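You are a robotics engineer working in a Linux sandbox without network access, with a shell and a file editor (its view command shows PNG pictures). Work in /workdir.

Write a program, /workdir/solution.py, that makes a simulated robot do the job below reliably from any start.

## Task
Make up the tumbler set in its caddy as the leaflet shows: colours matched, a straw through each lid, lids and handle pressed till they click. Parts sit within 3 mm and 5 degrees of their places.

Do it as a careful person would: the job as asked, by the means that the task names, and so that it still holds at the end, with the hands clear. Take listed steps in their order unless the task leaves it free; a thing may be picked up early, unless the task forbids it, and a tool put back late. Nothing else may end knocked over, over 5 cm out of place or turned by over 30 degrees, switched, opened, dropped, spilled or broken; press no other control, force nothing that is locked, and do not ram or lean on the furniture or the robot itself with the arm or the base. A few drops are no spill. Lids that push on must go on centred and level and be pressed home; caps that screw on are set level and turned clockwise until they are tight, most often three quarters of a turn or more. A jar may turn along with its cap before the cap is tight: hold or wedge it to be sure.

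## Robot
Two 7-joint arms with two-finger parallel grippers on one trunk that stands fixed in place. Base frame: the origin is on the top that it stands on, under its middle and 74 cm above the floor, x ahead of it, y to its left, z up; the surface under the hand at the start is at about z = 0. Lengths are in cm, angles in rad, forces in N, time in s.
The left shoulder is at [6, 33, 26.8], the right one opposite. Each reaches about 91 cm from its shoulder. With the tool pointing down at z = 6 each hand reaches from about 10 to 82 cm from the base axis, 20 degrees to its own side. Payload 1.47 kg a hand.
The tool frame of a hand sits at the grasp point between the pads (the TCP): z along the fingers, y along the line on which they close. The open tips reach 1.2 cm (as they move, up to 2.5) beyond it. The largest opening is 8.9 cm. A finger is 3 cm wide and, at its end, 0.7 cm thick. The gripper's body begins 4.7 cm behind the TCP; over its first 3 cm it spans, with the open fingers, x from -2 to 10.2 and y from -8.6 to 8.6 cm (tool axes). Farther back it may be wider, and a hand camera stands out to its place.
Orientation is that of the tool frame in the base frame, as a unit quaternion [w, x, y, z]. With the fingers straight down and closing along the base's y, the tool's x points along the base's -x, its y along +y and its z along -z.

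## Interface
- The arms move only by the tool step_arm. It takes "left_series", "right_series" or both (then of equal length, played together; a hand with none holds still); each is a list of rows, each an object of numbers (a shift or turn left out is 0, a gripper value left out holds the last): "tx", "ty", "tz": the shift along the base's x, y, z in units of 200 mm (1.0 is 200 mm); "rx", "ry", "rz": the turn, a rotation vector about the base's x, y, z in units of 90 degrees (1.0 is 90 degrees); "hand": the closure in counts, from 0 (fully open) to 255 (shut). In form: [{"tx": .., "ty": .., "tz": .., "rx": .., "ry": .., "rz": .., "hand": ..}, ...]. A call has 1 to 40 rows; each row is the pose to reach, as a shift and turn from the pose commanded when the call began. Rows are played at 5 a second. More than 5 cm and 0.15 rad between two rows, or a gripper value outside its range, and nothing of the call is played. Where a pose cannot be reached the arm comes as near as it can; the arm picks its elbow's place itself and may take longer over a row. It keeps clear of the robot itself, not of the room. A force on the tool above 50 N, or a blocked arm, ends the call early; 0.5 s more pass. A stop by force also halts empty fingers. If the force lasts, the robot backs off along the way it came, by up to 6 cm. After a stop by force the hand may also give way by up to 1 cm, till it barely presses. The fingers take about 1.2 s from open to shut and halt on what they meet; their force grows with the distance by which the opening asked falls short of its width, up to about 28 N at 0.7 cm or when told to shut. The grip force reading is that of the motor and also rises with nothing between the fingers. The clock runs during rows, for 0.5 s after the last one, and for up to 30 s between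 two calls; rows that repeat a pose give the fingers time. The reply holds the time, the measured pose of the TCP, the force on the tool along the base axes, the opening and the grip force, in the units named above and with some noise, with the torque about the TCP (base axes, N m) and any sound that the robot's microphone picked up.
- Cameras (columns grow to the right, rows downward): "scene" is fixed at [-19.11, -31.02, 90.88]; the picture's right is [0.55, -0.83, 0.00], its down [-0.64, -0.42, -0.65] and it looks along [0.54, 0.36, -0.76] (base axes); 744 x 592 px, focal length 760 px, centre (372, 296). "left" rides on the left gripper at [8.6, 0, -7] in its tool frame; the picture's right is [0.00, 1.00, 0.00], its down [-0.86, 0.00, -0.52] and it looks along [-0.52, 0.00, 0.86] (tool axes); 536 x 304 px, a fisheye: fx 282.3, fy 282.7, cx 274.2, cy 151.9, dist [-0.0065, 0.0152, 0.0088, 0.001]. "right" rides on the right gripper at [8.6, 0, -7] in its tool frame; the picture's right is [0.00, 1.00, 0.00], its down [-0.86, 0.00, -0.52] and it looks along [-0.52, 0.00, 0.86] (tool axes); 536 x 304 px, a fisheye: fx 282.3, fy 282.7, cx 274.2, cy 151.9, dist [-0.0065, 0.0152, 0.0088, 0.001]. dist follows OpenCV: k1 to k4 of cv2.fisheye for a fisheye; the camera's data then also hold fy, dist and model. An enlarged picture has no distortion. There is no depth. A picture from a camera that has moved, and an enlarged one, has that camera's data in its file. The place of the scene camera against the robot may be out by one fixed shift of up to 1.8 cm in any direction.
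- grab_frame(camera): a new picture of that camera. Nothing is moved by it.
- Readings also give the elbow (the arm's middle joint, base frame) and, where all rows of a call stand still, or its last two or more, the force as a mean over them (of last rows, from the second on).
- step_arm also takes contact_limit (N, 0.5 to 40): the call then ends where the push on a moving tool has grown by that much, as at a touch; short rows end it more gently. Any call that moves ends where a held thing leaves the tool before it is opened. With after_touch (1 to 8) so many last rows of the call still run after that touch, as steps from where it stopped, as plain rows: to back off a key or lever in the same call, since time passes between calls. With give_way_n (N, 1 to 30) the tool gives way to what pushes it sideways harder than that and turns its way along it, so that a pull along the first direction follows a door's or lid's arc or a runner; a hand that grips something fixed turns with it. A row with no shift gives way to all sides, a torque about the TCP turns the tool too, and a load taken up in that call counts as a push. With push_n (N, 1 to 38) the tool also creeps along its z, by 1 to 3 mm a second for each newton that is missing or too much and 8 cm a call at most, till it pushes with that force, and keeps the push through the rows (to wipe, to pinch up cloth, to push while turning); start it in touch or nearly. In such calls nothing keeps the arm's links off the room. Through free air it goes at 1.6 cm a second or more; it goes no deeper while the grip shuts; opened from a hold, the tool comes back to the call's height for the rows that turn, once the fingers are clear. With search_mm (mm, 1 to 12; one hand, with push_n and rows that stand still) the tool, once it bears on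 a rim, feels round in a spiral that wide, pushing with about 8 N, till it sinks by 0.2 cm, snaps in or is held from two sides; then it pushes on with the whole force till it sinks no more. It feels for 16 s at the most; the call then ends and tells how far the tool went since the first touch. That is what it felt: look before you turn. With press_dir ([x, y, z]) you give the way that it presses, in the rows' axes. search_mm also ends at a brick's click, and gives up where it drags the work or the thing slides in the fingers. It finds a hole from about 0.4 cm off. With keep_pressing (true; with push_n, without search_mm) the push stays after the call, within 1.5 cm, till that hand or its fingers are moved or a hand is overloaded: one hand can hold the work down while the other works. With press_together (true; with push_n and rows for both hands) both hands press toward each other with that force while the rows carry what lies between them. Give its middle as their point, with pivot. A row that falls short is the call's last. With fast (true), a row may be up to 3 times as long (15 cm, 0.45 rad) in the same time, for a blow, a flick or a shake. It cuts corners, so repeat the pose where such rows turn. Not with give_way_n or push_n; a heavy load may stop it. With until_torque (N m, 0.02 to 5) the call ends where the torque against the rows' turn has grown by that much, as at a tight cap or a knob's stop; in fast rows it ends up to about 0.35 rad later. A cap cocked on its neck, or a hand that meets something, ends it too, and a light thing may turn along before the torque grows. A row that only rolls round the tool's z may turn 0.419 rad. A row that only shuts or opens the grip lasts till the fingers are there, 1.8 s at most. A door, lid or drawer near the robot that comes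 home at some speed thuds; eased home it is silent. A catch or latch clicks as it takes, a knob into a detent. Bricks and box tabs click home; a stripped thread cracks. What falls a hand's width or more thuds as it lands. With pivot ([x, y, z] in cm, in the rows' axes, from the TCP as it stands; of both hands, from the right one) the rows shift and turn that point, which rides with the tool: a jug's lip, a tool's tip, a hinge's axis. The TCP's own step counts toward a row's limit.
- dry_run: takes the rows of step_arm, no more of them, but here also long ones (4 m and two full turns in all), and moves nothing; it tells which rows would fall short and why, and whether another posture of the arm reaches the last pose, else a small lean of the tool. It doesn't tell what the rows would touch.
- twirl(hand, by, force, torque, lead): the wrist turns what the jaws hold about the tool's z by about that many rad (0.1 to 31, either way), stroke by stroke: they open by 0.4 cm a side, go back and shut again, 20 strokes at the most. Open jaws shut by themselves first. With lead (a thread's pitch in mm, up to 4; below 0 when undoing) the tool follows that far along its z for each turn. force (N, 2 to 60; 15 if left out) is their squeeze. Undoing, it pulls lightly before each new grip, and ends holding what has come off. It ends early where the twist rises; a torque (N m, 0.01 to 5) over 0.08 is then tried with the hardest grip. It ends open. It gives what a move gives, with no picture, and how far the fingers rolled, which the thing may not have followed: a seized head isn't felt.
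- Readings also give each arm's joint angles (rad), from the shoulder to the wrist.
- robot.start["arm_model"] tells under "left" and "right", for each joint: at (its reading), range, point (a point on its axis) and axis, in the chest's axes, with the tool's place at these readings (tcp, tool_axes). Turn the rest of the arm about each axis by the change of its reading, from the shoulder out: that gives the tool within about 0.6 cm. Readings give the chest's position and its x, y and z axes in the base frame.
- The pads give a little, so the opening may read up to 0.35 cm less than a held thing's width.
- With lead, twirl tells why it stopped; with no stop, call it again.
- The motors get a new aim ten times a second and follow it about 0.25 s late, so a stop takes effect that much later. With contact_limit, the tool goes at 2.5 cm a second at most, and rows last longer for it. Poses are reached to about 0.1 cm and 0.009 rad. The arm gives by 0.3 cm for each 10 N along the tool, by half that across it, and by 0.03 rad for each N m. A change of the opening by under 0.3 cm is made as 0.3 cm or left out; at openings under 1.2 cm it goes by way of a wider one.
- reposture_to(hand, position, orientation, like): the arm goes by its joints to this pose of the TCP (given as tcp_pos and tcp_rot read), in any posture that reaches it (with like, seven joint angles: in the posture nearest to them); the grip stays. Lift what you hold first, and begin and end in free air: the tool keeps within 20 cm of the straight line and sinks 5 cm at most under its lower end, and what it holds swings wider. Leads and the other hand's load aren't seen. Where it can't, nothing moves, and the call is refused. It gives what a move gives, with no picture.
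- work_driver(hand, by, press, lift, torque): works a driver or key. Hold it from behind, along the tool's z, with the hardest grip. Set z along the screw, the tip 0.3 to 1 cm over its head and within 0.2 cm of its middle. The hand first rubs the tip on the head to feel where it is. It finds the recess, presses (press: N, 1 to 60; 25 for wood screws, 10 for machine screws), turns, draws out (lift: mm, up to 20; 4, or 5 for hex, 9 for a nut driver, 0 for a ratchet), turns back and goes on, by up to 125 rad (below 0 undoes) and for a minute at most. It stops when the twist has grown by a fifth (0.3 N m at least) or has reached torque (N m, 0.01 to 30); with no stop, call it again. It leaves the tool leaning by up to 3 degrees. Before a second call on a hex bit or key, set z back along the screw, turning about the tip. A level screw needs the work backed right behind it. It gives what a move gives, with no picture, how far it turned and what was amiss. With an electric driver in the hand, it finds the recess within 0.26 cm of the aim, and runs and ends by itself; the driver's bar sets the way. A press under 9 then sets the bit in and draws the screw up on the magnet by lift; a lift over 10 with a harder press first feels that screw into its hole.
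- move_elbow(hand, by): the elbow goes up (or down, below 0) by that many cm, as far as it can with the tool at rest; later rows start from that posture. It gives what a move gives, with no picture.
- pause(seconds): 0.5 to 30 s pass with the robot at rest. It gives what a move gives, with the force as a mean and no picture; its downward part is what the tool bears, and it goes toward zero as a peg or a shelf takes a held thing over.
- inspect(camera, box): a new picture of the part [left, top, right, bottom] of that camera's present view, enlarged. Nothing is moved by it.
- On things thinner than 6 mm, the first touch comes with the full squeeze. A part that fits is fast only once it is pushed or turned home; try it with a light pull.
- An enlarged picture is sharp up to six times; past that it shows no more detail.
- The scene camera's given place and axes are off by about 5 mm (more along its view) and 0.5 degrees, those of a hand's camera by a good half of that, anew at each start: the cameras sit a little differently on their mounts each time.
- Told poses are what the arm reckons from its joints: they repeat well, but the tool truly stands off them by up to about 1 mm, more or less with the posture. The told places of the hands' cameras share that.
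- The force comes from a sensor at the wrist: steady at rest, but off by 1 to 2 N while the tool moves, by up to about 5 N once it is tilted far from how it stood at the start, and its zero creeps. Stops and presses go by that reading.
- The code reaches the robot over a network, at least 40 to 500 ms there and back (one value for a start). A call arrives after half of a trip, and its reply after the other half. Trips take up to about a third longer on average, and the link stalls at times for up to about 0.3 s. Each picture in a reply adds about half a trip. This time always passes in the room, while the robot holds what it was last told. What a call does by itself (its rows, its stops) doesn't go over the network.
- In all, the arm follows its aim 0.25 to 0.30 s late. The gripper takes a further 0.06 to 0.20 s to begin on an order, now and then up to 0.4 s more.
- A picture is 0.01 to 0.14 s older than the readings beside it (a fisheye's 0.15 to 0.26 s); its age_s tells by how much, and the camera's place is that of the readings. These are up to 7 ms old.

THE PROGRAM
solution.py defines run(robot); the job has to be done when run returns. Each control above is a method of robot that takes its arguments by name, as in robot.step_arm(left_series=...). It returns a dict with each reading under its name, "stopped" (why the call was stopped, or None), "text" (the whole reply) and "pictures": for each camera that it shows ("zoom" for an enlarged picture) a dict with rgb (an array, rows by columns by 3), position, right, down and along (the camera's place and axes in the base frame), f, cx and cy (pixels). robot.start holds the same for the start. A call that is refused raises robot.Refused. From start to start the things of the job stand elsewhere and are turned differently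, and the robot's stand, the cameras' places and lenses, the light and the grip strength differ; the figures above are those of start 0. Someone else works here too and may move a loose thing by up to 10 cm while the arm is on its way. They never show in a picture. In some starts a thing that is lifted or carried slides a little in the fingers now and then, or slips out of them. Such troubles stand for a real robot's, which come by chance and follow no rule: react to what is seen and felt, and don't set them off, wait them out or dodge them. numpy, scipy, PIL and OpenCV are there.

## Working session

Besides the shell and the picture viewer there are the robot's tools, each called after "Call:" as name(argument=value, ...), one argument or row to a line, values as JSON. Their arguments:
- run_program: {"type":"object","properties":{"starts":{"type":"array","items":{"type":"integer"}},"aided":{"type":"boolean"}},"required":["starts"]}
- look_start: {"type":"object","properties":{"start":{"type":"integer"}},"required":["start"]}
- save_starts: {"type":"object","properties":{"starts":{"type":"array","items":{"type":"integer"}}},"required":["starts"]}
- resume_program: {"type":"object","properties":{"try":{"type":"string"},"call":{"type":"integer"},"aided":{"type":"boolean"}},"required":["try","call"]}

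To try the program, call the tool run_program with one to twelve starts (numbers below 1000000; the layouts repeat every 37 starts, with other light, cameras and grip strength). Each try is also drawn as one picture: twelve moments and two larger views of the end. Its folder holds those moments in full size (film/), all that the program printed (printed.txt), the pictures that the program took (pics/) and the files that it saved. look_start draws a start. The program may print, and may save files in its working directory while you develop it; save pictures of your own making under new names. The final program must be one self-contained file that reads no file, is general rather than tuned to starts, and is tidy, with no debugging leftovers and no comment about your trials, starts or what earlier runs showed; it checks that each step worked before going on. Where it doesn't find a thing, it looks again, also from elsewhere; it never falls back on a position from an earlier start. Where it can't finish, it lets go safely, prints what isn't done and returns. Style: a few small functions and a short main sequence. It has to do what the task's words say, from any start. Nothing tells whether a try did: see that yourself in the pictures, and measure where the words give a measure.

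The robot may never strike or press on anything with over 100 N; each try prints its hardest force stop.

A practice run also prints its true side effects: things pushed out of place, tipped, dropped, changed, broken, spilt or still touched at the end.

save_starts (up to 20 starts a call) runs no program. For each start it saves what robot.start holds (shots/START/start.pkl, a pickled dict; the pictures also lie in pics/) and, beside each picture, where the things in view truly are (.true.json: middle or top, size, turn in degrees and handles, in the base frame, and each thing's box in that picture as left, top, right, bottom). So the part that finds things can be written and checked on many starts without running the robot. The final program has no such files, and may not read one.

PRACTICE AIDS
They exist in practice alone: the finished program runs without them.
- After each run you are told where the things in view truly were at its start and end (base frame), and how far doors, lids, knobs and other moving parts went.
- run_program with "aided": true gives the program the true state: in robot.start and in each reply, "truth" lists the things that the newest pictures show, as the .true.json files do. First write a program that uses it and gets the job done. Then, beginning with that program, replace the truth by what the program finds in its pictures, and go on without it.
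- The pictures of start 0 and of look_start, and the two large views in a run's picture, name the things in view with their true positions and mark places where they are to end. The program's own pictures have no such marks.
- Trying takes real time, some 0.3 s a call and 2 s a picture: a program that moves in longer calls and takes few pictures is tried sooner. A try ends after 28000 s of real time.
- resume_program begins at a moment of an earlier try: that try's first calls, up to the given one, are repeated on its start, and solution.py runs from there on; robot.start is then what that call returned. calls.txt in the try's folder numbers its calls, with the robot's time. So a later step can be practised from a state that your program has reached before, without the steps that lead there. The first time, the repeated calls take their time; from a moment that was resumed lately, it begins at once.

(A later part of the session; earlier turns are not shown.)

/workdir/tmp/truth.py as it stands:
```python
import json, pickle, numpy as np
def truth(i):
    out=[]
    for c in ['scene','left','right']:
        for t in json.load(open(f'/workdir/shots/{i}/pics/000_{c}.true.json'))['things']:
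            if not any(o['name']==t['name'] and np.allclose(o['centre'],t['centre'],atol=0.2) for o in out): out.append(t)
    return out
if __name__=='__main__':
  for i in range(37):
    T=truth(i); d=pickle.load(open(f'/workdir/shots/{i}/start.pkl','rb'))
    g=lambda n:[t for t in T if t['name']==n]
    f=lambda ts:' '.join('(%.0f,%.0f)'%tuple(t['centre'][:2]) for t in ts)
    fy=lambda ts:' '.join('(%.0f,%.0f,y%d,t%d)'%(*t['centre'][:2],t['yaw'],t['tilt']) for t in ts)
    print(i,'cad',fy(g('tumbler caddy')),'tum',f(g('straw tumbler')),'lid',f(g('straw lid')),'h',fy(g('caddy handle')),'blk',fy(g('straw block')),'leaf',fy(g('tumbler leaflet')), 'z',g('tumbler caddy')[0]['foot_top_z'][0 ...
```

```bash
cd /workdir && sed -n 330,660p dev/main.py
```

```text
    for side in (-1, 1) if length > 1 and norm(eye[:2]) > tube.radius else ():
        across = spin(np.arctan2(eye[1], eye[0]) + side * np.arccos(tube.radius / norm(eye[:2])))[:3, 0]
        points.append(across * tube.radius + heights * Z)
        outward.append(across + 0 * heights)
    return at(pose, np.concatenate(points)), np.concatenate(outward) @ pose[:3, :3].T


def edges(view, tube, pose, reach):
    """The outline points in the picture, how far out the edge lies at each, and how clear it is."""
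    points, outward = outline(tube, pose, view.pose[:3, 3])
    steps = np.linspace(-1.3, 1.3, 27) * reach
    profile = view.sample(tube.shade, points[:, None] + outward[:, None] * steps[:, None])
    seen = ~np.isnan(profile).any(1)
    slope = gaussian_filter1d(profile[seen], 1.5, axis=1, order=1)
    slope = np.maximum(-tube.sign * slope if tube.sign else abs(slope), 0)
    peak = slope[:, 3:-3].argmax(1) + 3
    before, top, after = (slope[np.arange(len(peak)), peak + k] for k in (-1, 0, 1))
    clear = np.clip(top / .01 - .3, 0, 1) * (top > np.maximum(before, after))
    offset = steps[peak] + (after - before) / (4 * top - 2 * before - 2 * after + 1e-9) * reach / 10
    return points[seen], outward[seen], offset * (clear > 0), clear


def fit(views, tubes, pose, slack, reach, mount_slack=(0,) * 6):
    """Shifts and turns the pose, by about its slack, till the outline lies on the edges seen.

    Returns the pose and the share of the outline that agrees. With mount_slack it also corrects
    how the views' camera sits on its hand.
    """
    scale, moved = np.r_[slack, mount_slack], np.zeros(12)
    for span in np.geomspace(reach, .2, 6):
        rows, offsets, clear = [], [], []
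        for view, tube in product(views, tubes):
            points, outward, offset, sure = edges(view, tube, pose, span)
            row = []
            for body, sign in ((pose, 1), (view.pose, -1)):
                way = sign * outward @ body[:3, :3]
                row += [way, np.cross(at(inv(body), points), way)]
            rows.append(np.hstack(row) * scale)
            offsets.append(offset)
            clear.append(sure)
        rows, offsets, clear = map(np.concatenate, (rows, offsets, clear))
        step = np.zeros(12)
        for tolerance in span * np.array([1, .6, .4, .3, .3]):
            weighted = rows.T * clear * 25 / (1 + ((offsets - rows @ step) / tolerance) ** 2) ** 2
            step = np.linalg.solve(weighted @ rows + np.eye(12), weighted @ offsets - moved)
        moved += step
        shift, turn, mount_shift, mount_turn = (step * scale).reshape(4, 3)
        pose = pose @ frame(shift, turn)
        views[0].arm.mount = views[0].arm.mount @ frame(mount_shift, mount_turn)
    telling = norm(rows[:, :6], axis=1)
    agreeing = telling * clear * (abs(offsets - rows @ step) < .08)
    return pose, agreeing.sum() / (telling.sum() + 1e-9) * min(len(clear) / 20, 1)


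def best_fit(views, tubes, guesses, slack):
    """The fit that agrees best, of those from each guess (handicap, pose, reach)."""
    fits = [fit(views, tubes, pose, slack, reach) for _, pose, reach in guesses]
    return fits[np.argmax([share - guess[0] for guess, (_, share) in zip(guesses, fits)])]


STANDING, TURNING = (1, 1, 0, 0, 0, 0), (1, 1, 0, 0, 0, .2)
FREE, LOOSE = (1, 1, 1, .1, .1, .05), (.4, .4, .4, .02, .02, .1)


def detect(filled, views, thing, taken=()):
    """Roughly where the thing rests; None if nowhere. Where it may lie in several places, its outline decides."""
    for poses, marks in thing.rests:
        found, spent = [], list(taken)
        for _ in range(3):
            score, pose = match(filled, poses, marks, spent)
            if score < .5:
                break
            if stands(pose) or thing.girth < 1:
                return pose
            spent += thing.spine(pose)
            near = sorted(views, key=lambda view: norm(view.pose[:3, 3] - at(pose, thing.top / 2 * Z)))
            pose, share = best_fit(near[:5], thing.tubes, thing.guesses(pose, 1), FREE)
            found.append((score + share, pose))
        if found:
            return max(found, key=lambda option: option[0])[1]


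# ------------------------------------------------------------------ an arm

TRAVEL_HEIGHT, CEILING = 30, 21


def tip(gap):
    """How far the fingers reach beyond the TCP at this opening."""
    return np.interp(gap, (1.6, 3, 5, 5.9, 7, 8.9), (2.5, 2.45, 2.25, 2.1, 1.87, 1.2))


def hand(gap):
    """The gripper, its camera and the wrist as balls (x, y, z, radius) in the tool frame."""
    finger = [(x, gap / 2 + out, tip(gap) - back, radius) for x in (-.8, .8)
              for out, back, radius in ((.45, .7, .7), (.8, 2.2, .9), (1.6, 4.6, 1.4), (2.6, 7.6, 1.7))]
    half = np.array([*finger, (0, 3, -8.6, 3.8)])
    return np.r_[half, half * (1, -1, 1, 1), [(5, 0, -8, 2.4), (8.8, 0, -8, 2.9), (-1.5, 0, -12, 4),
                                              (0, 0, -17, 5), (0, 0, -23, 5.5)]]


class Arm:
    def __init__(self, robot, side):
        self.robot, self.side, self.sign = robot, side, 1 if side == 'left' else -1
        self.base = np.array([6., 33 * self.sign, 0])
        self.thing = self.grasp = None      # what it holds, and that thing's pose in the tool frame
        self.clicked = self.calibrated = False
        self.note(robot.start)
        self.lens = robot.start['pictures'][side]
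        self.camera, self.mount = inv(self.pose) @ camera_pose(self.lens), np.eye(4)
        self.tint = table_tint(self.lens)

    def note(self, reply):
        turn = Rotation.from_quat(np.roll(reply[self.side + '_tcp_rot'], -1)).as_rotvec()
        self.pose = frame(reply[self.side + '_tcp_pos'], turn)
        self.gap, self.force = reply[self.side + '_finger_gap'], np.array(reply[self.side + '_force'])
        self.joints = reply[self.side + '_joint angles']
        self.clicked |= 'snap' in reply['text']

    def polar(self, pose):
        """Radius, azimuth, height, roll and tilt of a pose as the arm's base sees it."""
        x, y, z = pose[:3, 3] - self.base
        local = spin(-np.arctan2(y, x)) @ pose @ DOWN
        roll = np.arctan2(local[1, 0] - local[0, 1], local[0, 0] + local[1, 1])
        if abs(roll) > 155 * DEG and roll * self.sign * self.joints[6] < 0:
            roll -= np.sign(roll) * 2 * np.pi
        return np.r_[np.hypot(x, y), np.arctan2(y, x), z, roll, turn_of(spin(-roll) @ local)]

    def strain(self, pose):
        """0 for an easy pose, more near the limits of the joints, inf beyond them."""
        radius, azimuth, _, roll = self.polar(pose)[:4]
        shoulder = at(inv(pose), self.base + 26.8 * Z)
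        span = np.hypot(norm(shoulder[:2]) - 7.6, shoulder[2] + 24.7)
        if not 10 < span < 63 or abs(roll) > 152 * DEG or abs(azimuth) > 150 * DEG:
            return np.inf
        wrist = norm((at(pose, -25 * Z) - self.base)[:2])
        return .1 * roll ** 2 + max(0, span - 55, 18 - span) * .3 + max(0, 17 - wrist)

    def path(self, start, goal, pace=1):
        """Poses from start to goal, round the arm's base, so that the wrist never winds up."""
        a, b = self.polar(start), self.polar(goal)
        radius, azimuth, z, roll, *tilt = b - a
        count = max(norm([radius, azimuth * max(a[0], b[0]), z]) / 4, (abs(azimuth + roll) + norm(tilt)) / .13)
        poses = [frame(self.base, v[1] * Z) @ frame((v[0], 0, v[2]), v[3] * Z) @ frame(turn=v[4:]) @ DOWN
                 for v in np.linspace(a, b, int(count / pace) + 2)[1:]]
        for pose in poses:
            pose[0, 3] = min(pose[0, 3], max(start[0, 3], goal[0, 3], 40))
        return poses

    def rows(self, poses, **more):
        shifts = [np.r_[(pose - self.pose)[:3, 3] / 20, turn_of(pose @ inv(self.pose)) / (90 * DEG)]
                  for pose in poses]
        return {self.side + '_series': [dict(zip(('tx', 'ty', 'tz', 'rx', 'ry', 'rz'), map(float, shift)), **more)
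                                        for shift in shifts]}

    def can(self, *goals):
        stops = [self.pose, *goals]
        poses = [pose for a, b in zip(stops, stops[1:]) for pose in self.path(a, b, pace=4)]
        return 'every row is in reach' in self.robot.dry_run(**self.rows(poses))['text']

    def play(self, poses, **options):
        """Moves through the poses; returns why it was stopped, if it was."""
        for first in range(0, len(poses), 20):
            reply = self.robot.step_arm(**self.rows(poses[first:first + 20]), **options)
            self.note(reply)
            if self.thing and self.gap < self.width - .35:
                name, self.thing = self.thing.name, None
                raise Miss(f'the {name} slipped out of the fingers')
            if reply['stopped']:
                return reply['stopped']

    def go(self, goal, **options):
        stopped = self.play(self.path(self.pose, goal) + [goal], **options)
        if stopped or norm((goal - self.pose)[:3, 3]) > .7:
            raise Miss(f'the {self.side} hand did not get through: {stopped or "out of reach"}')

    def creep(self, goal):
        self.go(goal, contact_limit=6)

    def touch(self, goal):
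        """Moves straight down toward the goal till something is felt; tells whether it was."""
        start = above(goal, self.pose[2, 3] - goal[2, 3])
        return bool(self.play(self.path(start, goal, pace=.07), contact_limit=5))

    def bear_down(self):
        """Presses down on one spot, harder and harder till something clicks, and eases off the way it came."""
        spot, unloaded, back = self.pose, self.force[2], np.eye(4)
        for _ in range(16):
            if self.clicked or self.force[2] - unloaded > 40:
                break
            goal = above(spot, self.pose[2, 3] - spot[2, 3] - .22)
            back = back @ self.pose @ inv(goal)
            self.play([goal])
        self.play([back @ self.pose] * 3 + [above(back @ self.pose, 2)])

    def clear(self, pose, thing=None, grasp=None):
        """The pose, raised till the hand and its load pass over all that stands on the table."""
        thing, grasp = (thing, grasp) if thing else (self.thing, self.grasp)
        lowest = at(pose @ grasp, thing.skin)[:, 2].min() if thing else np.inf
        return above(pose, max(0, TRAVEL_HEIGHT - pose[2, 3], CEILING - lowest))

    def rise(self):
        if self.clear(self.pose)[2, 3] > self.pose[2, 3] + .5:
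            self.go(self.clear(self.pose))

    def unwind(self):
        """Brings the elbow back over the shoulder where it has wandered to one side."""
        if abs(self.joints[2]) > 1:
            self.play(self.path(self.pose, above(self.clear(self.pose), 8)))
            _, azimuth, _, roll = self.polar(self.pose)[:4] * self.sign
            with suppress(self.robot.Refused):
                self.note(self.robot.reposture_to(
                    hand=self.side, position=self.pose[:3, 3].tolist(), like=[-azimuth, 0, 0, 2, 0, 1.4, roll],
                    orientation=np.roll(Rotation.from_matrix(self.pose[:3, :3]).as_quat(), 1).tolist()))

    def travel(self, goal):
        self.rise()
        self.go(self.clear(goal))

    def park(self):
        """Goes aside; with a load it stays over the table."""
        place = np.array((28, 40, 40) if self.thing else (14, 62, 40)) * (1, self.sign, 1)
        if norm((self.pose[:3, 3] - place)[:2]) > 2:
            self.travel(pointing(place, 75 * DEG * self.sign * (not self.thing)))

    def open(self, gap):
        self.thing = None
        self.note(self.robot.step_arm(**self.rows([self.pose], hand=float(np.clip((8.95 - gap) / .0351, 0, 255)))))

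    def seize(self, thing, pose, width):
        self.open(0)
        if abs(self.gap - width) > .35:
            raise Miss(f'the fingers missed the {thing.name}')
        self.thing, self.grasp, self.width = thing, inv(self.pose) @ pose, self.gap
        self.grasp[1, 3] -= on_axis(self.grasp, [0, 0, 0])[1]

    def balls(self):
        """The hand with its load, as balls in the tool frame."""
        skin = at(self.grasp, self.thing.skin[::5])
        return np.r_[hand(self.width + LEEWAY), np.c_[skin, np.full(len(skin), .3)]]

    def aimed(self, pose, point, ray):
        """The pose, shifted level till the camera sees the point along this ray (tool axes)."""
        eye, ray = (pose @ self.camera)[:3, 3], pose[:3, :3] @ ray
        return frame(point - eye - ray * (point[2] - eye[2]) / ray[2]) @ pose

    def look(self, points=None):
        """A view, enlarged round the points if they fill a small enough part of it."""
        picture = None
        if points is not None:
            spots = pixels(self.lens, self.pose @ self.camera, points)
            height, width = self.lens['rgb'].shape[:2]
            low, high = spots.min(0).clip(0), np.minimum(spots.max(0), (width, height))
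            size = int(max(80, (high - low).max() + 40))
            if size <= height:
                left, top = np.clip((low + high - size) / 2, 0, (width - size, height - size)).astype(int).tolist()
                box = [left, top, left + size, top + size]
                picture = self.robot.inspect(camera=self.side, box=box)['pictures']['zoom']
        picture = picture or self.robot.grab_frame(camera=self.side)['pictures'][self.side]
        self.pose = camera_pose(picture) @ inv(self.camera)
        return View(self, picture)

    def find(self, thing, guess):
        """The thing's exact pose near the guess; a Miss if the camera does not show it there."""
        view = self.look(at(guess, thing.skin))
        pose, share = best_fit([view], thing.tubes, thing.guesses(guess), STANDING if stands(guess) else LOOSE)
        if share < .3:
            raise Miss(f'the {thing.name} is not where it should be')
        return pose

    def regard(self):
        """Sees how the load hangs in the fingers, as it may have slid or swung there."""
        load = self.pose @ self.grasp
        pads = upright(self.pose @ frame(Z))
        tubes = [tube._replace(pose=inv(pads) @ load @ tube.pose) for tube in self.thing.tubes]
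        guesses = [(.02 * abs(slid) + .05 * abs(swung), pads @ frame(slid * Z, swung * DEG * Y), .35)
                   for slid in (0, -.5, .5, -1, 1, 1.5) for swung in (0, -1.5, 1.5, -3, 3, -5, 5)]
        view = self.look(at(load, self.thing.skin))
        seen, share = best_fit([view], tubes, guesses, (.25, .1, .5, .004, .015, .004))
        if share > .3:
            self.grasp = inv(self.pose) @ seen @ inv(pads) @ load


# ------------------------------------------------------------------ the job

SURVEY = ((19, 12, 180), (19, -2, -90), (19, 10, 0), (44, 13, -90), (40, 22, 0), (32, 50, 90))
LEANS = np.radians([0, 15, -15, 30, -30])
PECKS = (0 * X, .25 * X, -.25 * X, .25 * Y, -.25 * Y)
LEEWAY = 1.8            # how much wider than a thing the fingers open round it
MEETING = np.array([33., 0, 42])
MAST = hoop(6.5, 40, 24) - 2 * X


def grips(thing):
    """Poses in which a hand can take the thing as it rests, each with a cost."""
    ways = [(0, thing.hold, 0, heading, 0) for heading in HEADINGS]
    if not stands(thing.pose):
        along = np.arctan2(thing.pose[1, 2], thing.pose[0, 2])
        sways = (0, .35, -.35) if thing.girth > 3 else (0,)
        ways = [(abs(2 * share - 1) + 4 * abs(sway), share * thing.top, 1, along + flip, sway)
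                for share, flip, sway in product((.1, .2, .3, .4, .5, .6), (0, np.pi), sways)]
    tips = lattice((-1.5, 1.5), np.array((-1, 1)) * (thing.span + LEEWAY + 1.4) / 2, [tip(thing.span)])
    for lean, (cost, height, lift, heading, sway) in product(LEANS, ways):
        pose = pointing(at(thing.pose, height * Z), heading, lean) @ spin(sway, X)
        up = unit(Z - pose[:3, 1] * pose[2, 1])
        cost += 3 * abs(lean) + .5 * lift * max(0, pose[0, 3] - 42)
        yield cost, frame(up * max(lift, (.2 - at(pose, tips)[:, 2].min()) / up[2])) @ pose


class Job:
    def __init__(self, robot):
        self.robot, self.arms = robot, [Arm(robot, 'left'), Arm(robot, 'right')]
        self.caddy, self.wood, self.lost = Caddy(), np.zeros((0, 3)), True
        self.shifts = cycle([0 * X, 3 * X, 2 * (X - Y - Z), 2 * (X + Y - Z)])     # each survey from other places
        self.tumblers = [Tumbler(colour, ring) for colour, ring in self.caddy.rings.items()]
        self.lids = [Lid(*pair) for pair in zip(RING_ANGLES, self.tumblers)]
        self.straws = [Straw(*pair) for pair in zip(RING_ANGLES, self.lids)]
        self.handle = Handle(self.caddy.socket)
        self.parts = [*self.tumblers, *self.lids, *self.straws, self.handle]
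        self.things = [self.caddy, self.caddy.socket, *self.caddy.rings.values(), *self.parts]

    def holder(self, thing):
        return next((arm for arm in self.arms if arm.thing is thing), None)

    def other(self, arm):
        return self.arms[arm is self.arms[0]]

    def use(self, arm):
        """Makes room for this arm and readies it."""
        self.other(arm).park()
        arm.unwind()
```

```bash
cd /workdir && sed -n 660,990p dev/main.py
```

```text
        arm.unwind()
        return arm

    # ---- finding things

    def survey(self):
        """Looks over the whole table with both hands and finds the caddy and the loose parts."""
        views, shift = [], next(self.shifts)
        for arm in self.arms:
            arm.rise()
        for arm, (x, y, heading) in product(self.arms, SURVEY):
            self.use(arm).travel(pointing(shift + (x, y * arm.sign, 42), heading * DEG * arm.sign))
            views.append(arm.look())
        self.caddy.pose = detect(fuse(views), views, self.caddy)
        if self.caddy.pose is None:
            raise Miss('the caddy is not to be seen')
        self.locate_caddy(views, 1.5)
        for arm in self.arms[::-1]:
            if not arm.calibrated:
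                self.calibrate(arm)
        self.locate_parts(views)

    def locate_parts(self, views):
        filled = fuse(views)
        self.wood = GRID[..., 3, :][filled[SHADES.index('wood'), ..., 3] > .5] + .5 * Z
        filled[SHADES.index('dark'), cells_near(self.caddy.pose[:3, 3], 10)] *= .4
        for arm in self.arms:
            filled[SHADES.index('line'), cells_near(arm.base, 11)] = 0
        taken = list(at(self.caddy.pose, np.r_[hoop(2, 0), hoop(6, 0)]))
        for part in [self.handle, *self.parts[:-1]]:
            if not part.seated and not self.holder(part):
                part.pose = detect(filled, views, part, () if part is self.handle else taken)
                taken += [] if part.pose is None else part.spine(part.pose)

    def locate_caddy(self, views, reach, mount_slack=(0,) * 6):
        """Fits the caddy with all that is seated in it."""
        self.follow()
        tubes = [tube._replace(pose=inv(self.caddy.pose) @ thing.pose @ tube.pose) for thing in self.things
                 if thing.seated or thing is self.caddy for tube in thing.tubes]
        self.caddy.pose, share = fit(views, tubes, self.caddy.pose, TURNING, reach, mount_slack)
        self.follow()
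        return share

    def follow(self):
        for thing in self.things:
            if thing.seated:
                thing.pose = thing.seat

    def calibrate(self, arm):
        """Finds how the arm's camera sits on its hand, from views all round the caddy."""
        centre, views = self.caddy.pose[:3, 3], []
        azimuth = arm.polar(self.caddy.pose)[1]
        for roll, height, slant in ((130, 30, .36), (45, 38, .27), (-45, 30, .53), (-130, 36, .36)):
            heading = azimuth + roll * DEG * arm.sign
            poses = [arm.aimed(pointing(height * Z, heading, lean), centre, Z - slant * X) for lean in LEANS]
            for pose in poses:
                if arm.strain(pose) < np.inf and self.use(arm).can(pose):
                    arm.travel(pose)
                    views.append(arm.look(at(self.caddy.pose, self.caddy.skin)))
                    break
        if len(views) < 2 or self.locate_caddy(views, 1, (.3, .3, .3, .006, .006, .006)) < .4:
            arm.mount = np.eye(4)
            raise Miss('the caddy is not where it should be')
        arm.calibrated = True

    # ---- choosing how to stand

    def crowding(self, arm, pose, balls, thing):
        """0 where the balls of a hand have room, more the nearer they come to anything but the thing."""
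        tops = [MAST, self.wood, hoop(6, 30, 24) + arm.base, hoop(14, 70, 48) + self.other(arm).base]
        tops = np.concatenate(tops + [at(other.pose, other.skin) for other in self.things
                                      if other is not thing and other.pose is not None])
        centres, radii = at(pose, balls[:, :3]), balls[:, 3]
        tops = tops[((tops > centres.min(0) - 8) & (tops < centres.max(0) + 8))[:, :2].all(1)]
        offsets = centres[:, None] - tops
        offsets[..., 2] = offsets[..., 2].clip(0)
        room = (norm(offsets, axis=2) - radii[:, None]).min(1, initial=2)
        # The leaflet and the boxes stand somewhere behind the parts.
        backdrop = np.minimum(max(44, pose[0, 3] + 4) + centres[:, 2] / 1.9, max(52, pose[0, 3] + 5))
        behind = np.maximum(backdrop - centres[:, 0], centres[:, 2] - 19) - radii
        return 1.5 * norm((2 - room) ** 2) + .5 * max(0, 1 - behind.min()) ** 2

    def ranked(self, options, balls, thing, grasp=None):
        """The options (cost, arm, pose) that are in reach, from above too, with their full cost; the best first."""
        kept = []
        for cost, arm, pose in options:
            raised = arm.clear(pose, thing, inv(pose) @ thing.pose if grasp is None else grasp)
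            cost += arm.strain(pose) + arm.strain(raised)
            if cost < np.inf:
                kept.append((cost + self.crowding(arm, pose, balls, thing), arm, pose))
        return sorted(kept, key=lambda option: option[0])

    def picks(self, thing):
        """Options for taking the thing as it rests; grips that have failed before come later."""
        options = [(cost + 3 * sum(norm(at(pose - old, (5, 0, -8))) < 3 for old in thing.tried), arm, pose)
                   for cost, pose in grips(thing) for arm in self.arms]
        return self.ranked(options, hand(thing.span + LEEWAY), thing)

    def puts(self, arm, thing, grasp):
        """Poses of the arm that seat the thing held thus."""
        options = [(0, arm, thing.seat @ spin(turn) @ inv(grasp)) for turn in thing.turns]
        return [pose for *_, pose in self.ranked(options, hand(thing.width + LEEWAY), thing, grasp)]

    def meetings(self, giver, thing, grasp):
        """Poses (giver, taker) in which the other arm can take the thing by its top."""
        taker, found = self.other(giver), []
        for turn in thing.turns:
            grips = inv(grasp), pointing(thing.hold * Z, turn + 90 * DEG)
            ways = [grip[:3, 2] for grip in grips]
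            level = Rotation.align_vectors([-Z, giver.sign * Y], [ways[0] + ways[1], ways[1] - ways[0]])[0]
            pose = frame(MEETING, level.as_rotvec()) @ frame(-(grips[0] + grips[1])[:3, 3] / 2)
            give, take = (pose @ grip for grip in grips)
            balls = hand(thing.width + 3)
            apart = norm(at(give, balls[:, :3])[:, None] - at(take, balls[:, :3]), axis=2) - balls[:, 3:] - balls[:, 3]
            cost = giver.strain(give) + taker.strain(take)
            if cost < np.inf and apart.min() > 1.5:
                found.append((cost, give, take))
        return [poses for _, *poses in sorted(found, key=lambda option: option[0])]

    def leads_on(self, arm, thing, grasp, direct):
        """Whether the thing, held thus, can be brought upright and, if direct, on to its seat."""
        if stands(thing.pose):
            return not direct or self.puts(arm, thing, grasp)
        if not direct or self.puts(self.other(arm), thing, inv(pointing(thing.hold * Z, 90 * DEG))):
            return self.meetings(arm, thing, grasp)

    # ---- the steps

    def pick(self, thing):
        for direct, (_, arm, pose) in product((True, False), self.picks(thing)):
            if self.leads_on(arm, thing, inv(pose) @ thing.pose, direct) and self.use(arm).can(arm.clear(pose), pose):
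                break
        else:
            raise Miss(f'the {thing.name} is out of reach')
        thing.tried.append(pose)
        arm.open(thing.span + LEEWAY)
        arm.travel(above(pose, 9))
        arm.unwind()
        arm.creep(above(pose, 9))
        before, thing.pose = on_axis(thing.pose, pose[:3, 3]), arm.find(thing, thing.pose)
        pose = frame((on_axis(thing.pose, before) - before) * (1, 1, 0)) @ pose
        arm.creep(above(pose, .8))
        if arm.touch(pose):
            arm.go(above(arm.pose, .3))
        arm.find(thing, thing.pose)
        arm.seize(thing, thing.pose, thing.span)
        self.lift(arm)
        return arm

    def lift(self, arm):
        """Lifts the load, one that was lying a little away from its neighbours."""
        thing, balls = arm.thing, arm.balls()
        ways = [frame(shift) @ arm.pose for shift in [2 * Z, *(() if stands(thing.pose) else hoop(1, 2, 8))]]
        thing.pose = None
        arm.go(min(ways, key=lambda pose: self.crowding(arm, pose, balls, thing)))
        arm.rise()

    def hand_over(self, giver):
        """Passes a thing that was lying to the other hand, which takes it by its top."""
        taker, thing = self.other(giver), giver.thing
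        taker.unwind()
        for give, take in self.meetings(giver, thing, giver.grasp):
            if self.use(giver).can(give):
                break
        else:
            raise Miss(f'the {thing.name} cannot be passed on')
        grip = inv(give @ giver.grasp) @ take
        giver.travel(give)
        taker.open(thing.width + 3)
        taker.travel(take @ frame(-14 * Z))
        taker.go(take @ frame(-7 * Z))
        seen = taker.find(thing, giver.pose @ giver.grasp)
        giver.grasp = inv(giver.pose) @ seen
        taker.go(seen @ grip @ frame(-5 * Z))
        taker.creep(seen @ grip)
        taker.seize(thing, seen, thing.width)
        giver.open(giver.width + 3.5)
        giver.go(giver.pose @ frame(-8 * Z))
        giver.park()
        return taker

    def place(self, arm):
        thing, host = arm.thing, arm.thing.host
        mouth = at(thing.seat, thing.depth * Z)
        aside = .75 * min(arm.grasp[0, 2], 0)       # a load that leans toward the camera blocks the straight view
        for pose, side in product(self.puts(arm, thing, arm.grasp), (aside, -aside)):
            outlook = arm.aimed(arm.clear(upright(pose)), mouth, (-.16, side, 1))
            if self.use(arm).can(outlook, arm.clear(pose), pose):
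                break
        else:
            self.set_down(arm)
            raise Miss(f'the {arm.side} hand cannot bring the {thing.name} to its place')
        turn = inv(thing.seat) @ pose @ arm.grasp
        arm.travel(outlook)
        if thing is self.handle:
            self.locate_caddy([arm.look(at(self.caddy.pose, self.caddy.skin))], .8)
        host.pose = arm.find(host, host.pose)
        arm.regard()
        goal, thing.offered = thing.seat @ turn @ inv(arm.grasp), True
        self.insert(arm, goal)
        arm.open(arm.width + LEEWAY)
        arm.go(above(goal, 9))
        self.confirm(arm, thing)

    def insert(self, arm, goal):
        """Lowers the load into its seat; where it lands on the rim, it tries a little to each side."""
        thing, arm.clicked = arm.thing, False
        arm.go(arm.clear(goal))
        arm.creep(above(goal, thing.depth + 2.5))
        for peck in PECKS:
            aim = frame(goal[:3, :3] @ peck * (1, 1, 0)) @ goal
            if not arm.touch(above(aim, -1.5)):
                raise Miss(f'the place of the {thing.name} is not where it should be')
            height, thing.clicked = arm.pose[2, 3] - goal[2, 3], arm.clicked
            if thing.clicked or height < np.clip(thing.depth - .8, 1, 2):
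                return
            arm.go(above(aim, height + 1.2))
        raise Misfit(f'the {thing.name} did not go into its place')

    def confirm(self, arm, thing):
        """Makes sure that the thing is in its seat."""
        thing.pose = arm.find(thing, thing.seat)
        thing.seated = True

    def visit(self, thing, gap):
        """Brings a hand over the thing's seat; returns its arm, and its pose with the fingertips on the thing."""
        top = at(thing.seat, (thing.top + tip(gap)) * Z)
        yaw = np.arctan2(thing.seat[1, 0], thing.seat[0, 0])
        options = [(0, arm, pointing(top, yaw + turn)) for arm in self.arms for turn in thing.turns]
        for _, arm, pose in self.ranked(options, hand(gap), thing):
            if self.use(arm).can(arm.clear(above(pose, 9)), pose):
                arm.travel(above(pose, 9))
                arm.open(gap + 3)
                return arm, pose
        raise Miss(f'the {thing.name} is out of reach')

    def put(self, thing):
        arm = self.holder(thing)
        if arm is None and thing.offered:
            thing.offered = False
            with suppress(Miss):
                return self.confirm(self.visit(thing, thing.width)[0], thing)
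        if arm is None:
            if thing.pose is None:
                raise Miss(f'the {thing.name} is not to be seen')
            arm = self.pick(thing)
        if arm.grasp[2, 2] > -.8:
            arm = self.hand_over(arm)
        self.place(arm)

    def press(self, thing):
        """Presses the thing home with the fingertips, a little harder each time till it clicks."""
        arm, pose = self.visit(thing, thing.press_gap)
        self.confirm(arm, thing)
        pose = frame((thing.pose - thing.seat)[:3, 3]) @ pose
        arm.open(thing.press_gap)
        arm.creep(above(pose, 2))
        arm.clicked = False
        if not arm.touch(above(pose, -.8)):
            raise Miss(f'the {thing.name} is not where it should be')
        arm.bear_down()
        thing.clicked = arm.clicked
        if not thing.clicked:
            raise Misfit(f'the {thing.name} did not click')

    def set_down(self, arm):
        """Stands or lays the load on an empty part of the table, where the other hand can reach it too."""
        thing, skin = arm.thing, at(arm.grasp, arm.thing.skin)
        lean = 0 if arm.grasp[2, 2] > -.8 else np.arcsin(arm.grasp[0, 2]) if thing.width > 2 else 72 * DEG
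        poses = [pointing((x, y * arm.sign, 0), heading, lean)
                 for x, y, heading in product(range(15, 50, 5), range(-20, 45, 5), HEADINGS[::3])]
        poses = [above(pose, -at(pose, skin)[:, 2].min()) for pose in poses]
        options = [(min(self.other(arm).strain(pose), 5), arm, pose) for pose in poses]
        for *_, pose in self.ranked(options, arm.balls(), thing, arm.grasp):
            if self.use(arm).can(arm.clear(pose), pose):
                arm.travel(pose)
                arm.creep(above(pose, 2))
                arm.touch(above(pose, -1))
                return arm.open(arm.width + LEEWAY)

    def turn(self, part):
        """0 for a part that is under way, 1 for one that is free to take, 2 for one that is hemmed in or lost."""
        if part.offered or self.holder(part):
            return 0
        return 1 if part.pose is not None and any(cost < 8 for cost, *_ in self.picks(part)) else 2

    def advance(self, parts):
        """Does the next step with these parts."""
        part = min((part for part in parts if not part.done), key=self.turn)
        self.press(part) if part.seated else self.put(part)

    def work(self, parts, tries=7):
        """Puts in all these parts; after a miss it backs off, looks over the table and tries again."""
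        for again in range(tries):
            try:
                for arm in self.arms:
                    if again and not arm.thing:
                        arm.open(arm.gap + 2)
                if self.lost:
                    self.survey()
                self.lost = False
                while not all(part.done for part in parts):
                    self.advance(parts)
                return True
            except (Miss, self.robot.Refused) as miss:
                print('Trouble:', miss)
                self.lost = again % 2 or not isinstance(miss, Misfit)
        return False

    def finish(self):
        """Puts down whatever is still held and takes the hands away."""
        for arm in self.arms:
            with suppress(Miss, self.robot.Refused):
                if arm.thing:
                    self.set_down(arm)
                arm.park()


def run(robot):
    job = Job(robot)
    for parts in (job.tumblers, job.lids, job.straws, [job.handle]):
        if not job.work(parts):
            break
    job.finish()
    missing = [part.name for part in job.parts if not part.done]
    print('Not done: ' + ', '.join(missing) if missing else 'The set is made up.')
```

```bash
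cd /workdir && cat dev/harness.py tmp/lg.py tmp/over.py tmp/d1.py tmp/d5.py; ls runs | tail -20
```

```text
"""Development wrapper: logs fits, draws overlays, compares with the truth when aided."""
import sys, os, pickle, traceback, time, importlib
sys.path.insert(0,'/workdir/dev')
import numpy as np, cv2
import main as M
np.set_printoptions(precision=2,suppress=True,linewidth=170)
S=dict(n=0,t=0,truth=[],job=None,fits=[])
class Spy:
    def __init__(s,robot): s._r=robot; s.start=robot.start; s.Refused=robot.Refused; s.calls=0
    def __getattr__(s,name):
        f=getattr(s._r,name)
        def g(**k):
            r=f(**k); s.calls+=1; S['calls']=s.calls
            S['t']=r.get('time_s',S['t'])
            if r.get('truth'):
                S['truth']=r['truth']
                S.setdefault('seen',[]).extend(t for t in r['truth'] if not any(o['name']==t['name'] and np.allclose(o['centre'],t['centre'],atol=.3) for o in S.get('seen',[])))
            if name=='reposture_to': log('reposture',k['hand'],r[k['hand']+'_joint angles'])
            if name=='dry_run' and 'every row' not in r['text']: log('dry',S.get('can'),r['text'][:110].replace('\n',' '))
            for l in r['text'].split('\n'):
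                if l.startswith('heard'): log(l)
            if name=='step_arm' and ('short' in r['text'] or 'reach' in r['text']): log('SHORT',r['text'].split('time_s')[0][:300].replace('\n',' '),[r[s+'_joint angles'] for s in('left','right') if s+'_series' in k])
            if r.get('stopped') and 'as was asked' not in r['stopped']: log('STOP',r['stopped'][:160])
            return r
        return g
def log(*a): print('%4d %5.0f'%(S.get('calls',0),S['t']),*a)
import inspect
depth=[0]
def logged(name):
    f0=getattr(M,name)
    def f(views,tubes,pose,slack,*a,**k):
        depth[0]+=1
        try: P,q=f0(views,tubes,pose,slack,*a,**k)
        finally: depth[0]-=1
        if depth[0]: return P,q
        who=[f.function for f in inspect.stack()[1:6] if f.function not in('find','<listcomp>','wrap')][0]
        first=pose[0][1] if isinstance(pose,list) else pose
        d=M.inv(first)@P; S['n']+=1
        log('  fit#%d %s q%.2f d%s t%s -> %s'%(S['n'],who,q,d[:3,3],(M.turn_of(d)/M.DEG).round(1),P[:3,3]))
        S['fits'].append(dict(n=S['n'],who=who,pics=[(v.lens,v.arm.tint,v.arm.mount) for v in views[:5]],tubes=[tuple(t) for t in tubes],pose=pose,slack=slack,out=P,q=q))
        return P,q
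    setattr(M,name,f)
logged('fit'); logged('best_fit')
ONLY=[]; DROP={}
work0=M.Job.work
def work(job,parts,**k):
    return work0(job,[p for p in parts if not ONLY or any(o in p.name for o in ONLY)],**k)
M.Job.work=work
def wrapped(cls,name,after=None):
    f=getattr(cls,name)
    def wrap(self,*a,**k):
        if cls is M.Job and name!='locate_parts': S['job']=self; log(name,*[getattr(x,'name',getattr(x,'side','')) for x in a])
        r=f(self,*a,**k)
        if after: after(self,*a,r=r)
        return r
    setattr(cls,name,wrap)
def show(job,*a,r=None):
    log('   ',' '.join('%s:%s'%(p.name[0]+p.name.split()[-1][0],None if p.pose is None else '(%.1f,%.1f%s)'%(*p.pose[:2,3],'' if p.pose[2,2]>.99 else ' ax%s'%p.pose[:3,2])) for p in job.parts if not p.seated))
def arm_state(tag):
    def f(arm,*a,r=None):
        v=arm.polar(arm.pose); log('   ',tag,arm.side,r,arm.pose[:3,3],'roll %.0f'%(v[3]/M.DEG),'tilt',v[4:]/M.DEG,'gap',arm.gap,'F',arm.force,'j',np.round(arm.joints[:3],1))
    return f
wrapped(M.Job,'calibrate',lambda j,arm,r=None:log('    mount',arm.mount[:3,3],M.turn_of(arm.mount)/M.DEG))
for n in('pick','hand_over','place','set_down'): wrapped(M.Job,n)
wrapped(M.Job,'press')
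wrapped(M.Arm,'touch',arm_state('touch')); wrapped(M.Arm,'seize',arm_state('seize'))
def held(arm,*a,r=None):
    th=arm.thing; mid=M.at(arm.pose@arm.grasp,(1.1 if 'lid' in th.name else th.top/2)*M.Z)
    c=[t for t in S['truth'] if M.norm(np.array(t['centre'])-mid)<3]
    if c: t=min(c,key=lambda t:M.norm(np.array(t['centre'])-mid)); log('    held',th.name,'truth-est',np.array(t['centre'])-mid,'tilt',t['tilt'],'est',np.degrees(np.arccos(min(1,(arm.pose@arm.grasp)[2,2]))).round(1))
wrapped(M.Arm,'regard',held)
play0=M.Arm.play
def play(arm,poses,**k):
    who=[f.function for f in inspect.stack()[1:8]]
    if arm.thing and 'travel' in who and 'rise' not in who and 'go' in who and DROP.get(arm.thing.name) and len(poses)>2:
        k0=int(DROP.pop(arm.thing.name)*(min(len(poses),20)-1)); rows=arm.rows(poses[:min(20,k0+3)]); log('TEST DROP',arm.thing.name,poses[k0][:3,3])
        for r in list(rows.values())[0][k0:]: r['hand']=0
        arm.note(arm.robot.step_arm(**rows)); th=arm.thing; arm.open(0); arm.robot.pause(seconds=3)
        T=arm.robot.grab_frame(camera='scene')['truth']; log('  after drop',[(t['name'][-5:],t['centre'],t['tilt']) for t in T if t['name'][-3:]==th.name[-3:]])
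        raise M.Miss('test drop')
    try: return play0(arm,poses,**k)
    except M.Miss: log('    slip at',arm.pose[:3,3]); raise
    finally:
        if arm.clicked and not S.get(arm.side): log('    click at',arm.pose[:3,3],'F',arm.force)
        S[arm.side]=arm.clicked
M.Arm.play=play
def foot(arm,*a,r=None):
    if arm.thing and arm.thing.offered and 'insert' in [f.function for f in inspect.stack()[1:5]]: log('     foot',(inv(arm.thing.seat)@arm.pose@arm.grasp)[:3,3])
inv=M.inv
wrapped(M.Arm,'creep',foot); wrapped(M.Arm,'touch',foot)
match0=M.match
def match(filled,poses,marks,taken):
    r=match0(filled,poses,marks,taken); S.setdefault('m',[]).append('%s%d:%.2f'%(marks[0][0],len(poses),r[0])); return r
M.match=match
parts0=M.Job.locate_parts
def parts(job,views):
    S['views']=views; S['k']=S.get('k',0)+1; pickle.dump([(v.lens,v.arm.tint,v.arm.mount) for v in views],open('survey%d.pkl'%S['k'],'wb'))
    pickle.dump((S.get('seen'),[p.name for p in job.parts if p.seated or job.holder(p)]),open('truth%d.pkl'%S['k'],'wb'))
    log('    fallen',[(t['name'][-5:],t['centre'],t['yaw'],t['tilt']) for t in S.get('seen',[]) if abs(t['tilt'])>5 and t['name'][-3:] in('lid','raw','ler','dle')]); return parts0(job,views)
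survey0=M.Job.survey
def survey(job): S['seen']=[]; log('survey'); survey0(job); show(job)
M.Job.survey=survey
M.Job.locate_parts=parts
wrapped(M.Job,'locate_parts',lambda j,v,r=None:log('    scores',*S.pop('m',[])))
can0=M.Arm.can
def can(arm,*goals):
    S['can']=' '.join('(r%.0f az%.0f z%.0f roll%.0f t%.0f,%.0f)'%tuple((arm.polar(g)*(1,57.3,1,57.3,57.3,57.3,0))[:6]) for g in (arm.pose,*goals)); return can0(arm,*goals)
M.Arm.can=can
picks0=M.Job.picks
def picks(job,thing):
    r=picks0(job,thing)
    if 'pick' in [f.function for f in inspect.stack()[1:3]]: log('    costs',np.array([c for c,*_ in r[:5]]))
    return r
M.Job.picks=picks
def run(robot):
    t0=time.time(); out=sys.stdout; sys.stdout=open('log.txt','w',buffering=1)
    try: M.run(Spy(robot))
    except Exception: traceback.print_exc(file=sys.stdout)
    sys.stdout.close(); sys.stdout=out
    print(''.join(l[:90].rstrip()+'\n' for l in open('log.txt') if (not l[:4].strip().isdigit() or 'STOP' in l or 'DROP' in l) and not l.startswith(('right','left_','righ\n','left\n'))),end='')
    pickle.dump(S['fits'],open('fits.pkl','wb')); print('real %.0f s'%(time.time()-t0))

def resumed(robot,seated=(),clicked=True):
    """A Job for a resumed try."""
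    r=robot.pause(seconds=.5); r['pictures']={s:robot.grab_frame(camera=s)['pictures'][s] for s in('left','right')}; robot.start=r
    job=M.Job(robot)
    for p in job.parts:
        if any(k in p.name for k in seated): p.seated=p.clicked=True
    return job
def go_on(seated):
    def prog(robot):
        job=resumed(robot,seated)
        for parts in (job.tumblers, job.lids, job.straws, [job.handle]):
            if not job.work(parts,tries=4): break
        job.finish(); print('left:',[p.name for p in job.parts if not p.done])
    M.run=prog
import sys
run,frm,n=sys.argv[1],sys.argv[2],int(sys.argv[3]); back=int(sys.argv[4]) if len(sys.argv)>4 else 0
L=open(f'/workdir/runs/{run}/log.txt').read().split('\n')
i=[k for k,l in enumerate(L) if frm in l][0]-back
print('=====',run); print('\n'.join(l[:230] if 'dry' in l or 'scores' in l else l[:150] for l in L[i:i+n]))
import sys,pickle,cv2,numpy as np
sys.path.insert(0,'/workdir/dev'); import main as M
class A: pass
def views(f):
    out=[]
    for lens,tint,mount in f['pics']:
        a=A(); a.thing=None; a.tint=tint; a.mount=mount; out.append(M.View(a,lens))
    return out
def draw(f,P=None,size=400,tubes=None):
    P=f['out'] if P is None else P; ims=[]
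    for v in views(f):
        im=v.lens['rgb'][...,::-1].copy(); k=size/im.shape[0]; im=cv2.resize(im,None,fx=k,fy=k,interpolation=cv2.INTER_AREA if k<1 else cv2.INTER_CUBIC)
        for t in tubes or f['tubes']:
            p,o,off,c=M.edges(v,M.Tube(*t),P,.2)
            for u,good in zip(M.pixels(v.lens,v.pose,p),(c>.5)&(abs(off)<.08)): cv2.circle(im,(int((u[0]+.5)*k),int((u[1]+.5)*k)),1,(0,255,255) if good else (0,0,255),-1)
        if im.shape[1]>size: x=(im.shape[1]-size)//2; im=im[:,x:x+size].copy()
        cv2.putText(im,'%d %s %.2f'%(f['n'],f['who'],f['q']),(5,15),0,.5,(255,255,0),1); ims.append(im)
    return ims
def sheet(ims,w=4):
    while len(ims)%w: ims.append(ims[0]*0)
    cv2.imwrite('/workdir/tmp/a.png',np.vstack([np.hstack(ims[i:i+w]) for i in range(0,len(ims),w)]))
if __name__=='__main__':
    F=pickle.load(open(sys.argv[1]+'/fits.pkl','rb')); want=[int(a) for a in sys.argv[2:]]
    ims=[im for f in F if not want or f['n'] in want for im in draw(f,size=400 if want else 250)]
    sheet(ims,4 if want else 7)
import sys,pickle,glob,cv2,numpy as np
sys.path.insert(0,'/workdir/dev'); sys.path.insert(0,'/workdir/tmp'); import main as M, over
np.set_printoptions(precision=2,suppress=True,linewidth=170)
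def load(run,k=2): return over.views(dict(pics=pickle.load(open(f'{run}/survey{k}.pkl','rb'))))
if __name__=='__main__':
    ims=[]
    for st in (35,20,2,17):
        V=load(f'runs/019_start{st}'); F=M.fuse(V); h=M.Handle(M.Caddy().socket)
        im=cv2.resize((F[4,:,:,0]*255).astype(np.uint8),None,fx=2,fy=2)[::-1,::-1]; ims.append(im)
        for sl in (0,9,18,-9,-18):
            s,P=M.match(F,M.lying(.8,(sl,)),h.rests[0][1],()); print(st,sl,'%.2f'%s,P[:3,3],P[:3,2])
    cv2.imwrite('tmp/a.png',np.vstack([np.hstack(ims[:2]),np.hstack(ims[2:])]))
from d2 import *
import cv2
def crops(run,k,p,n=4,half=70):
    V=load(run,k); p=np.array(p,float); out=[]
    for v in V:
        u=M.pixels(v.lens,v.pose,p)
        if 10<u[0]<526 and 10<u[1]<200: out.append((M.unit(p-v.pose[:3,3])[2],v,u))
    out.sort(key=lambda o:o[0]); ims=[]
    for _,v,u in out[:n]:
        im=cv2.getRectSubPix(np.ascontiguousarray(v.lens['rgb'][...,::-1]),(2*half,2*half),tuple(map(float,u))); ims.append(cv2.resize(im,(300,300),interpolation=cv2.INTER_CUBIC))
    while len(ims)<n: ims.append(np.zeros((300,300,3),np.uint8))
    return np.hstack(ims)
if __name__=='__main__':
    cv2.imwrite('tmp/a.png',np.vstack([crops('runs/024_start24',1,(37,-25,8),5),crops('runs/024_start24',2,(25.4,-17,.4),5),crops('runs/024_start24',2,(35.8,4.7,1),5),crops('runs/024_start25',2,(31.8,-25.2,.4),5)]))
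024_start31
025_start25
026_start24
027_start21
027_start22
027_start24
027_start25
027_start27
027_start35
028_start35
029_start35
030_start21
031_start27
032_start22
033_start29
033_start30
033_start31
033_start33
033_start35
033_start36
```

```bash
cd /workdir && for s in 29 33 36; do grep -n "after drop\|TEST DROP\|Trouble\|Not done\|fallen" runs/033_start$s/log.txt | cut -c1-260 | head -14; ls runs/033_start$s; done; cat tmp/d2.py | head -30
```

```text
11:  60   137     fallen [('andle', [43.2, -28.7, 0.8], 15.0, 90)]
84: 176   423 TEST DROP green lid [32.2  -7.38 29.98]
86: 180   434   after drop []
87:Trouble: test drop
90: 211   514     fallen []
103:Trouble: the green lid is not where it should be
106: 256   632     fallen []
136:Trouble: the green lid is not where it should be
139: 318   758     fallen []
182:Trouble: the green lid did not go into its place
185: 393   919     fallen [('w lid', [43.1, 0.8, 28.5], 175.0, 180), ('andle', [43.2, -28.7, 0.8], 15.0, 90), ('w lid', [18.6, 12.0, 40.2], 38.0, 179), ('w lid', [19.0, -2.4, 40.4], 127.0, 179), ('w lid', [19.4, 10.0, 40.4], -143.0, 179), ('w lid', [44.0, 12.8
205:Trouble: the green lid did not go into its place
221:Trouble: the green lid did not go into its place
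225: 458  1078     fallen [('w lid', [43.1, 0.8, 28.4], 147.0, 179), ('andle', [43.2, -28.7, 0.8], 15.0, 90), ('w lid', [21.6, 12.0, 40.3], 38.0, 179), ('w lid', [22.0, -2.4, 40.4], 127.0, 179), ('w lid', [22.4, 10.0, 40.4], -142.0, 179), ('w lid', [47.1, 12.8
calls.txt
film
film.png
fits.pkl
log.txt
pics
printed.txt
solution.py
survey1.pkl
survey2.pkl
survey3.pkl
survey4.pkl
survey5.pkl
survey6.pkl
truth1.pkl
truth2.pkl
truth3.pkl
truth4.pkl
truth5.pkl
truth6.pkl
10:  56   117     fallen [('andle', [44.5, -13.6, 0.8], 168.0, 90)]
90: 184   410 TEST DROP green lid [17.91 -4.94 30.03]
92: 188   418   after drop [('w lid', [18.2, -6.0, 1.1], 180), ('w lid', [26.4, 8.1, 13.2], 0), ('w lid', [35.2, 23.9, 1.1], 0)]
93:Trouble: test drop
96: 216   480     fallen [('w lid', [18.2, -6.0, 1.1], -131.0, 180), ('andle', [44.5, -13.6, 0.8], 168.0, 90)]
119:Trouble: the green lid did not click
122: 294   644     fallen [('w lid', [17.5, 10.2, 13.5], -106.0, 180), ('andle', [44.5, -13.6, 0.8], 168.0, 90)]
129:Trouble: the green lid did not click
134:Trouble: the green lid did not click
138: 369   792     fallen [('w lid', [17.1, 10.9, 13.5], -105.0, 180), ('andle', [44.5, -13.6, 0.8], 168.0, 90)]
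145:Trouble: the green lid did not click
148:Trouble: the green lid is not where it should be
152: 426   912     fallen [('w lid', [16.8, 11.4, 13.5], -105.0, 180), ('andle', [44.5, -13.6, 0.8], 168.0, 90)]
160:Trouble: the green lid did not click
calls.txt
film
film.png
fits.pkl
log.txt
pics
printed.txt
solution.py
survey1.pkl
survey2.pkl
survey3.pkl
survey4.pkl
survey5.pkl
truth1.pkl
truth2.pkl
truth3.pkl
truth4.pkl
truth5.pkl
9:  56   113     fallen [('andle', [33.5, -37.1, 0.8], 77.0, 90)]
84: 176   373 TEST DROP green lid [36.14 -2.65 30.  ]
86: 180   380   after drop [('w lid', [33.2, -1.6, 1.1], 180), ('w lid', [31.1, 16.6, 13.2], 0), ('w lid', [29.1, 51.5, 1.1], 0)]
87:Trouble: test drop
90: 208   437     fallen [('w lid', [33.2, -1.6, 1.1], -105.0, 180), ('andle', [33.5, -37.1, 0.8], 77.0, 90)]
117:Trouble: the green lid did not go into its place
120: 265   570     fallen [('w lid', [22.7, 11.6, 28.5], -119.0, 179), ('andle', [33.5, -37.1, 0.8], 77.0, 90), ('w lid', [20.3, 9.9, 38.6], 120.0, 165), ('w lid', [21.0, -4.7, 38.7], -147.0, 166), ('w lid', [21.8, 8.0, 38.6], -57.0, 166), ('w lid', [46.1, 10.
141:Trouble: the green lid did not go into its place
155:Trouble: the green lid did not click
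159: 358   756     fallen [('w lid', [22.2, 10.6, 13.5], -122.0, 180), ('andle', [33.5, -37.1, 0.8], 77.0, 90)]
168:Trouble: the green lid did not click
171:Trouble: the green lid is not where it should be
174: 421   878     fallen [('w lid', [22.2, 10.8, 13.5], -120.0, 180), ('andle', [33.5, -37.1, 0.8], 77.0, 90)]
182:Trouble: the green lid did not click
calls.txt
film
film.png
fits.pkl
log.txt
pics
printed.txt
solution.py
survey1.pkl
survey2.pkl
survey3.pkl
survey4.pkl
survey5.pkl
truth1.pkl
truth2.pkl
truth3.pkl
truth4.pkl
truth5.pkl
import sys,glob,time,numpy as np,pickle
sys.path.insert(0,'/workdir/dev'); sys.path.insert(0,'/workdir/tmp'); import main as M
from d1 import load
from truth import truth
from multiprocessing import Pool
class R: pass
def job_for(run,k):
    st=int(run.split('start')[1])%37; r=R(); r.start=pickle.load(open(f'/workdir/shots/{st}/start.pkl','rb'))
    j=M.Job(r); V=load(run,k); j.caddy.pose=M.detect(M.fuse(V),V,j.caddy); j.locate_caddy(V,1.5); j.locate_parts(V); return j,V,st
def one(run):
    sc=[]; m0=M.match
    def m(*a): r=m0(*a); sc.append(r[0]); return r
    M.match=m
    j,V,st=job_for(run,2 if run[5:8]<'020' else 1); M.match=m0
    T=[t for t in truth(st) if 'handle' in t['name']]; h=j.handle; mid=M.at(h.pose,11.55*M.Z)
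    F=M.fuse(V); F[4,M.norm((M.GRID-j.caddy.pose[:3,3])[...,:2],axis=-1)<10]*=.4
    other,OP=M.match(F,*h.rests[0],M.at(h.pose,M.lattice([0],[0],range(-2,26,2))))
    flip=M.match(F,[p for p in h.rests[0][0] if p[:3,2]@h.pose[:3,2]<-.9],h.rests[0][1],())[0]
    for p in j.parts[:-1]: p.seated=True
    j.follow(); t0=time.time(); o=j.picks(h)
    return str(OP[:3,3])+str(OP[:3,2])+'%s score %.2f other %.2f flip %.2f err %s ringz %.2f roll %.0f costs %s share %.2f t%.1f'%(run,sc[1],other,flip,mid-T[0]['centre'] if T else None,M.at(h.pose,20.6*M.Z)[2],np.degrees(np.arcsin(h.pose[2,1])),np.array([c for c,*_ in o[:3]]),M.at(M.inv(h.pose),o[0][2][:3,3])[2]/23.1,time.time()-t0)
if __name__=='__main__':
    print('\n'.join(Pool(4).map(one,sorted(sum([glob.glob(a) for a in sys.argv[1:]],[])))))
```

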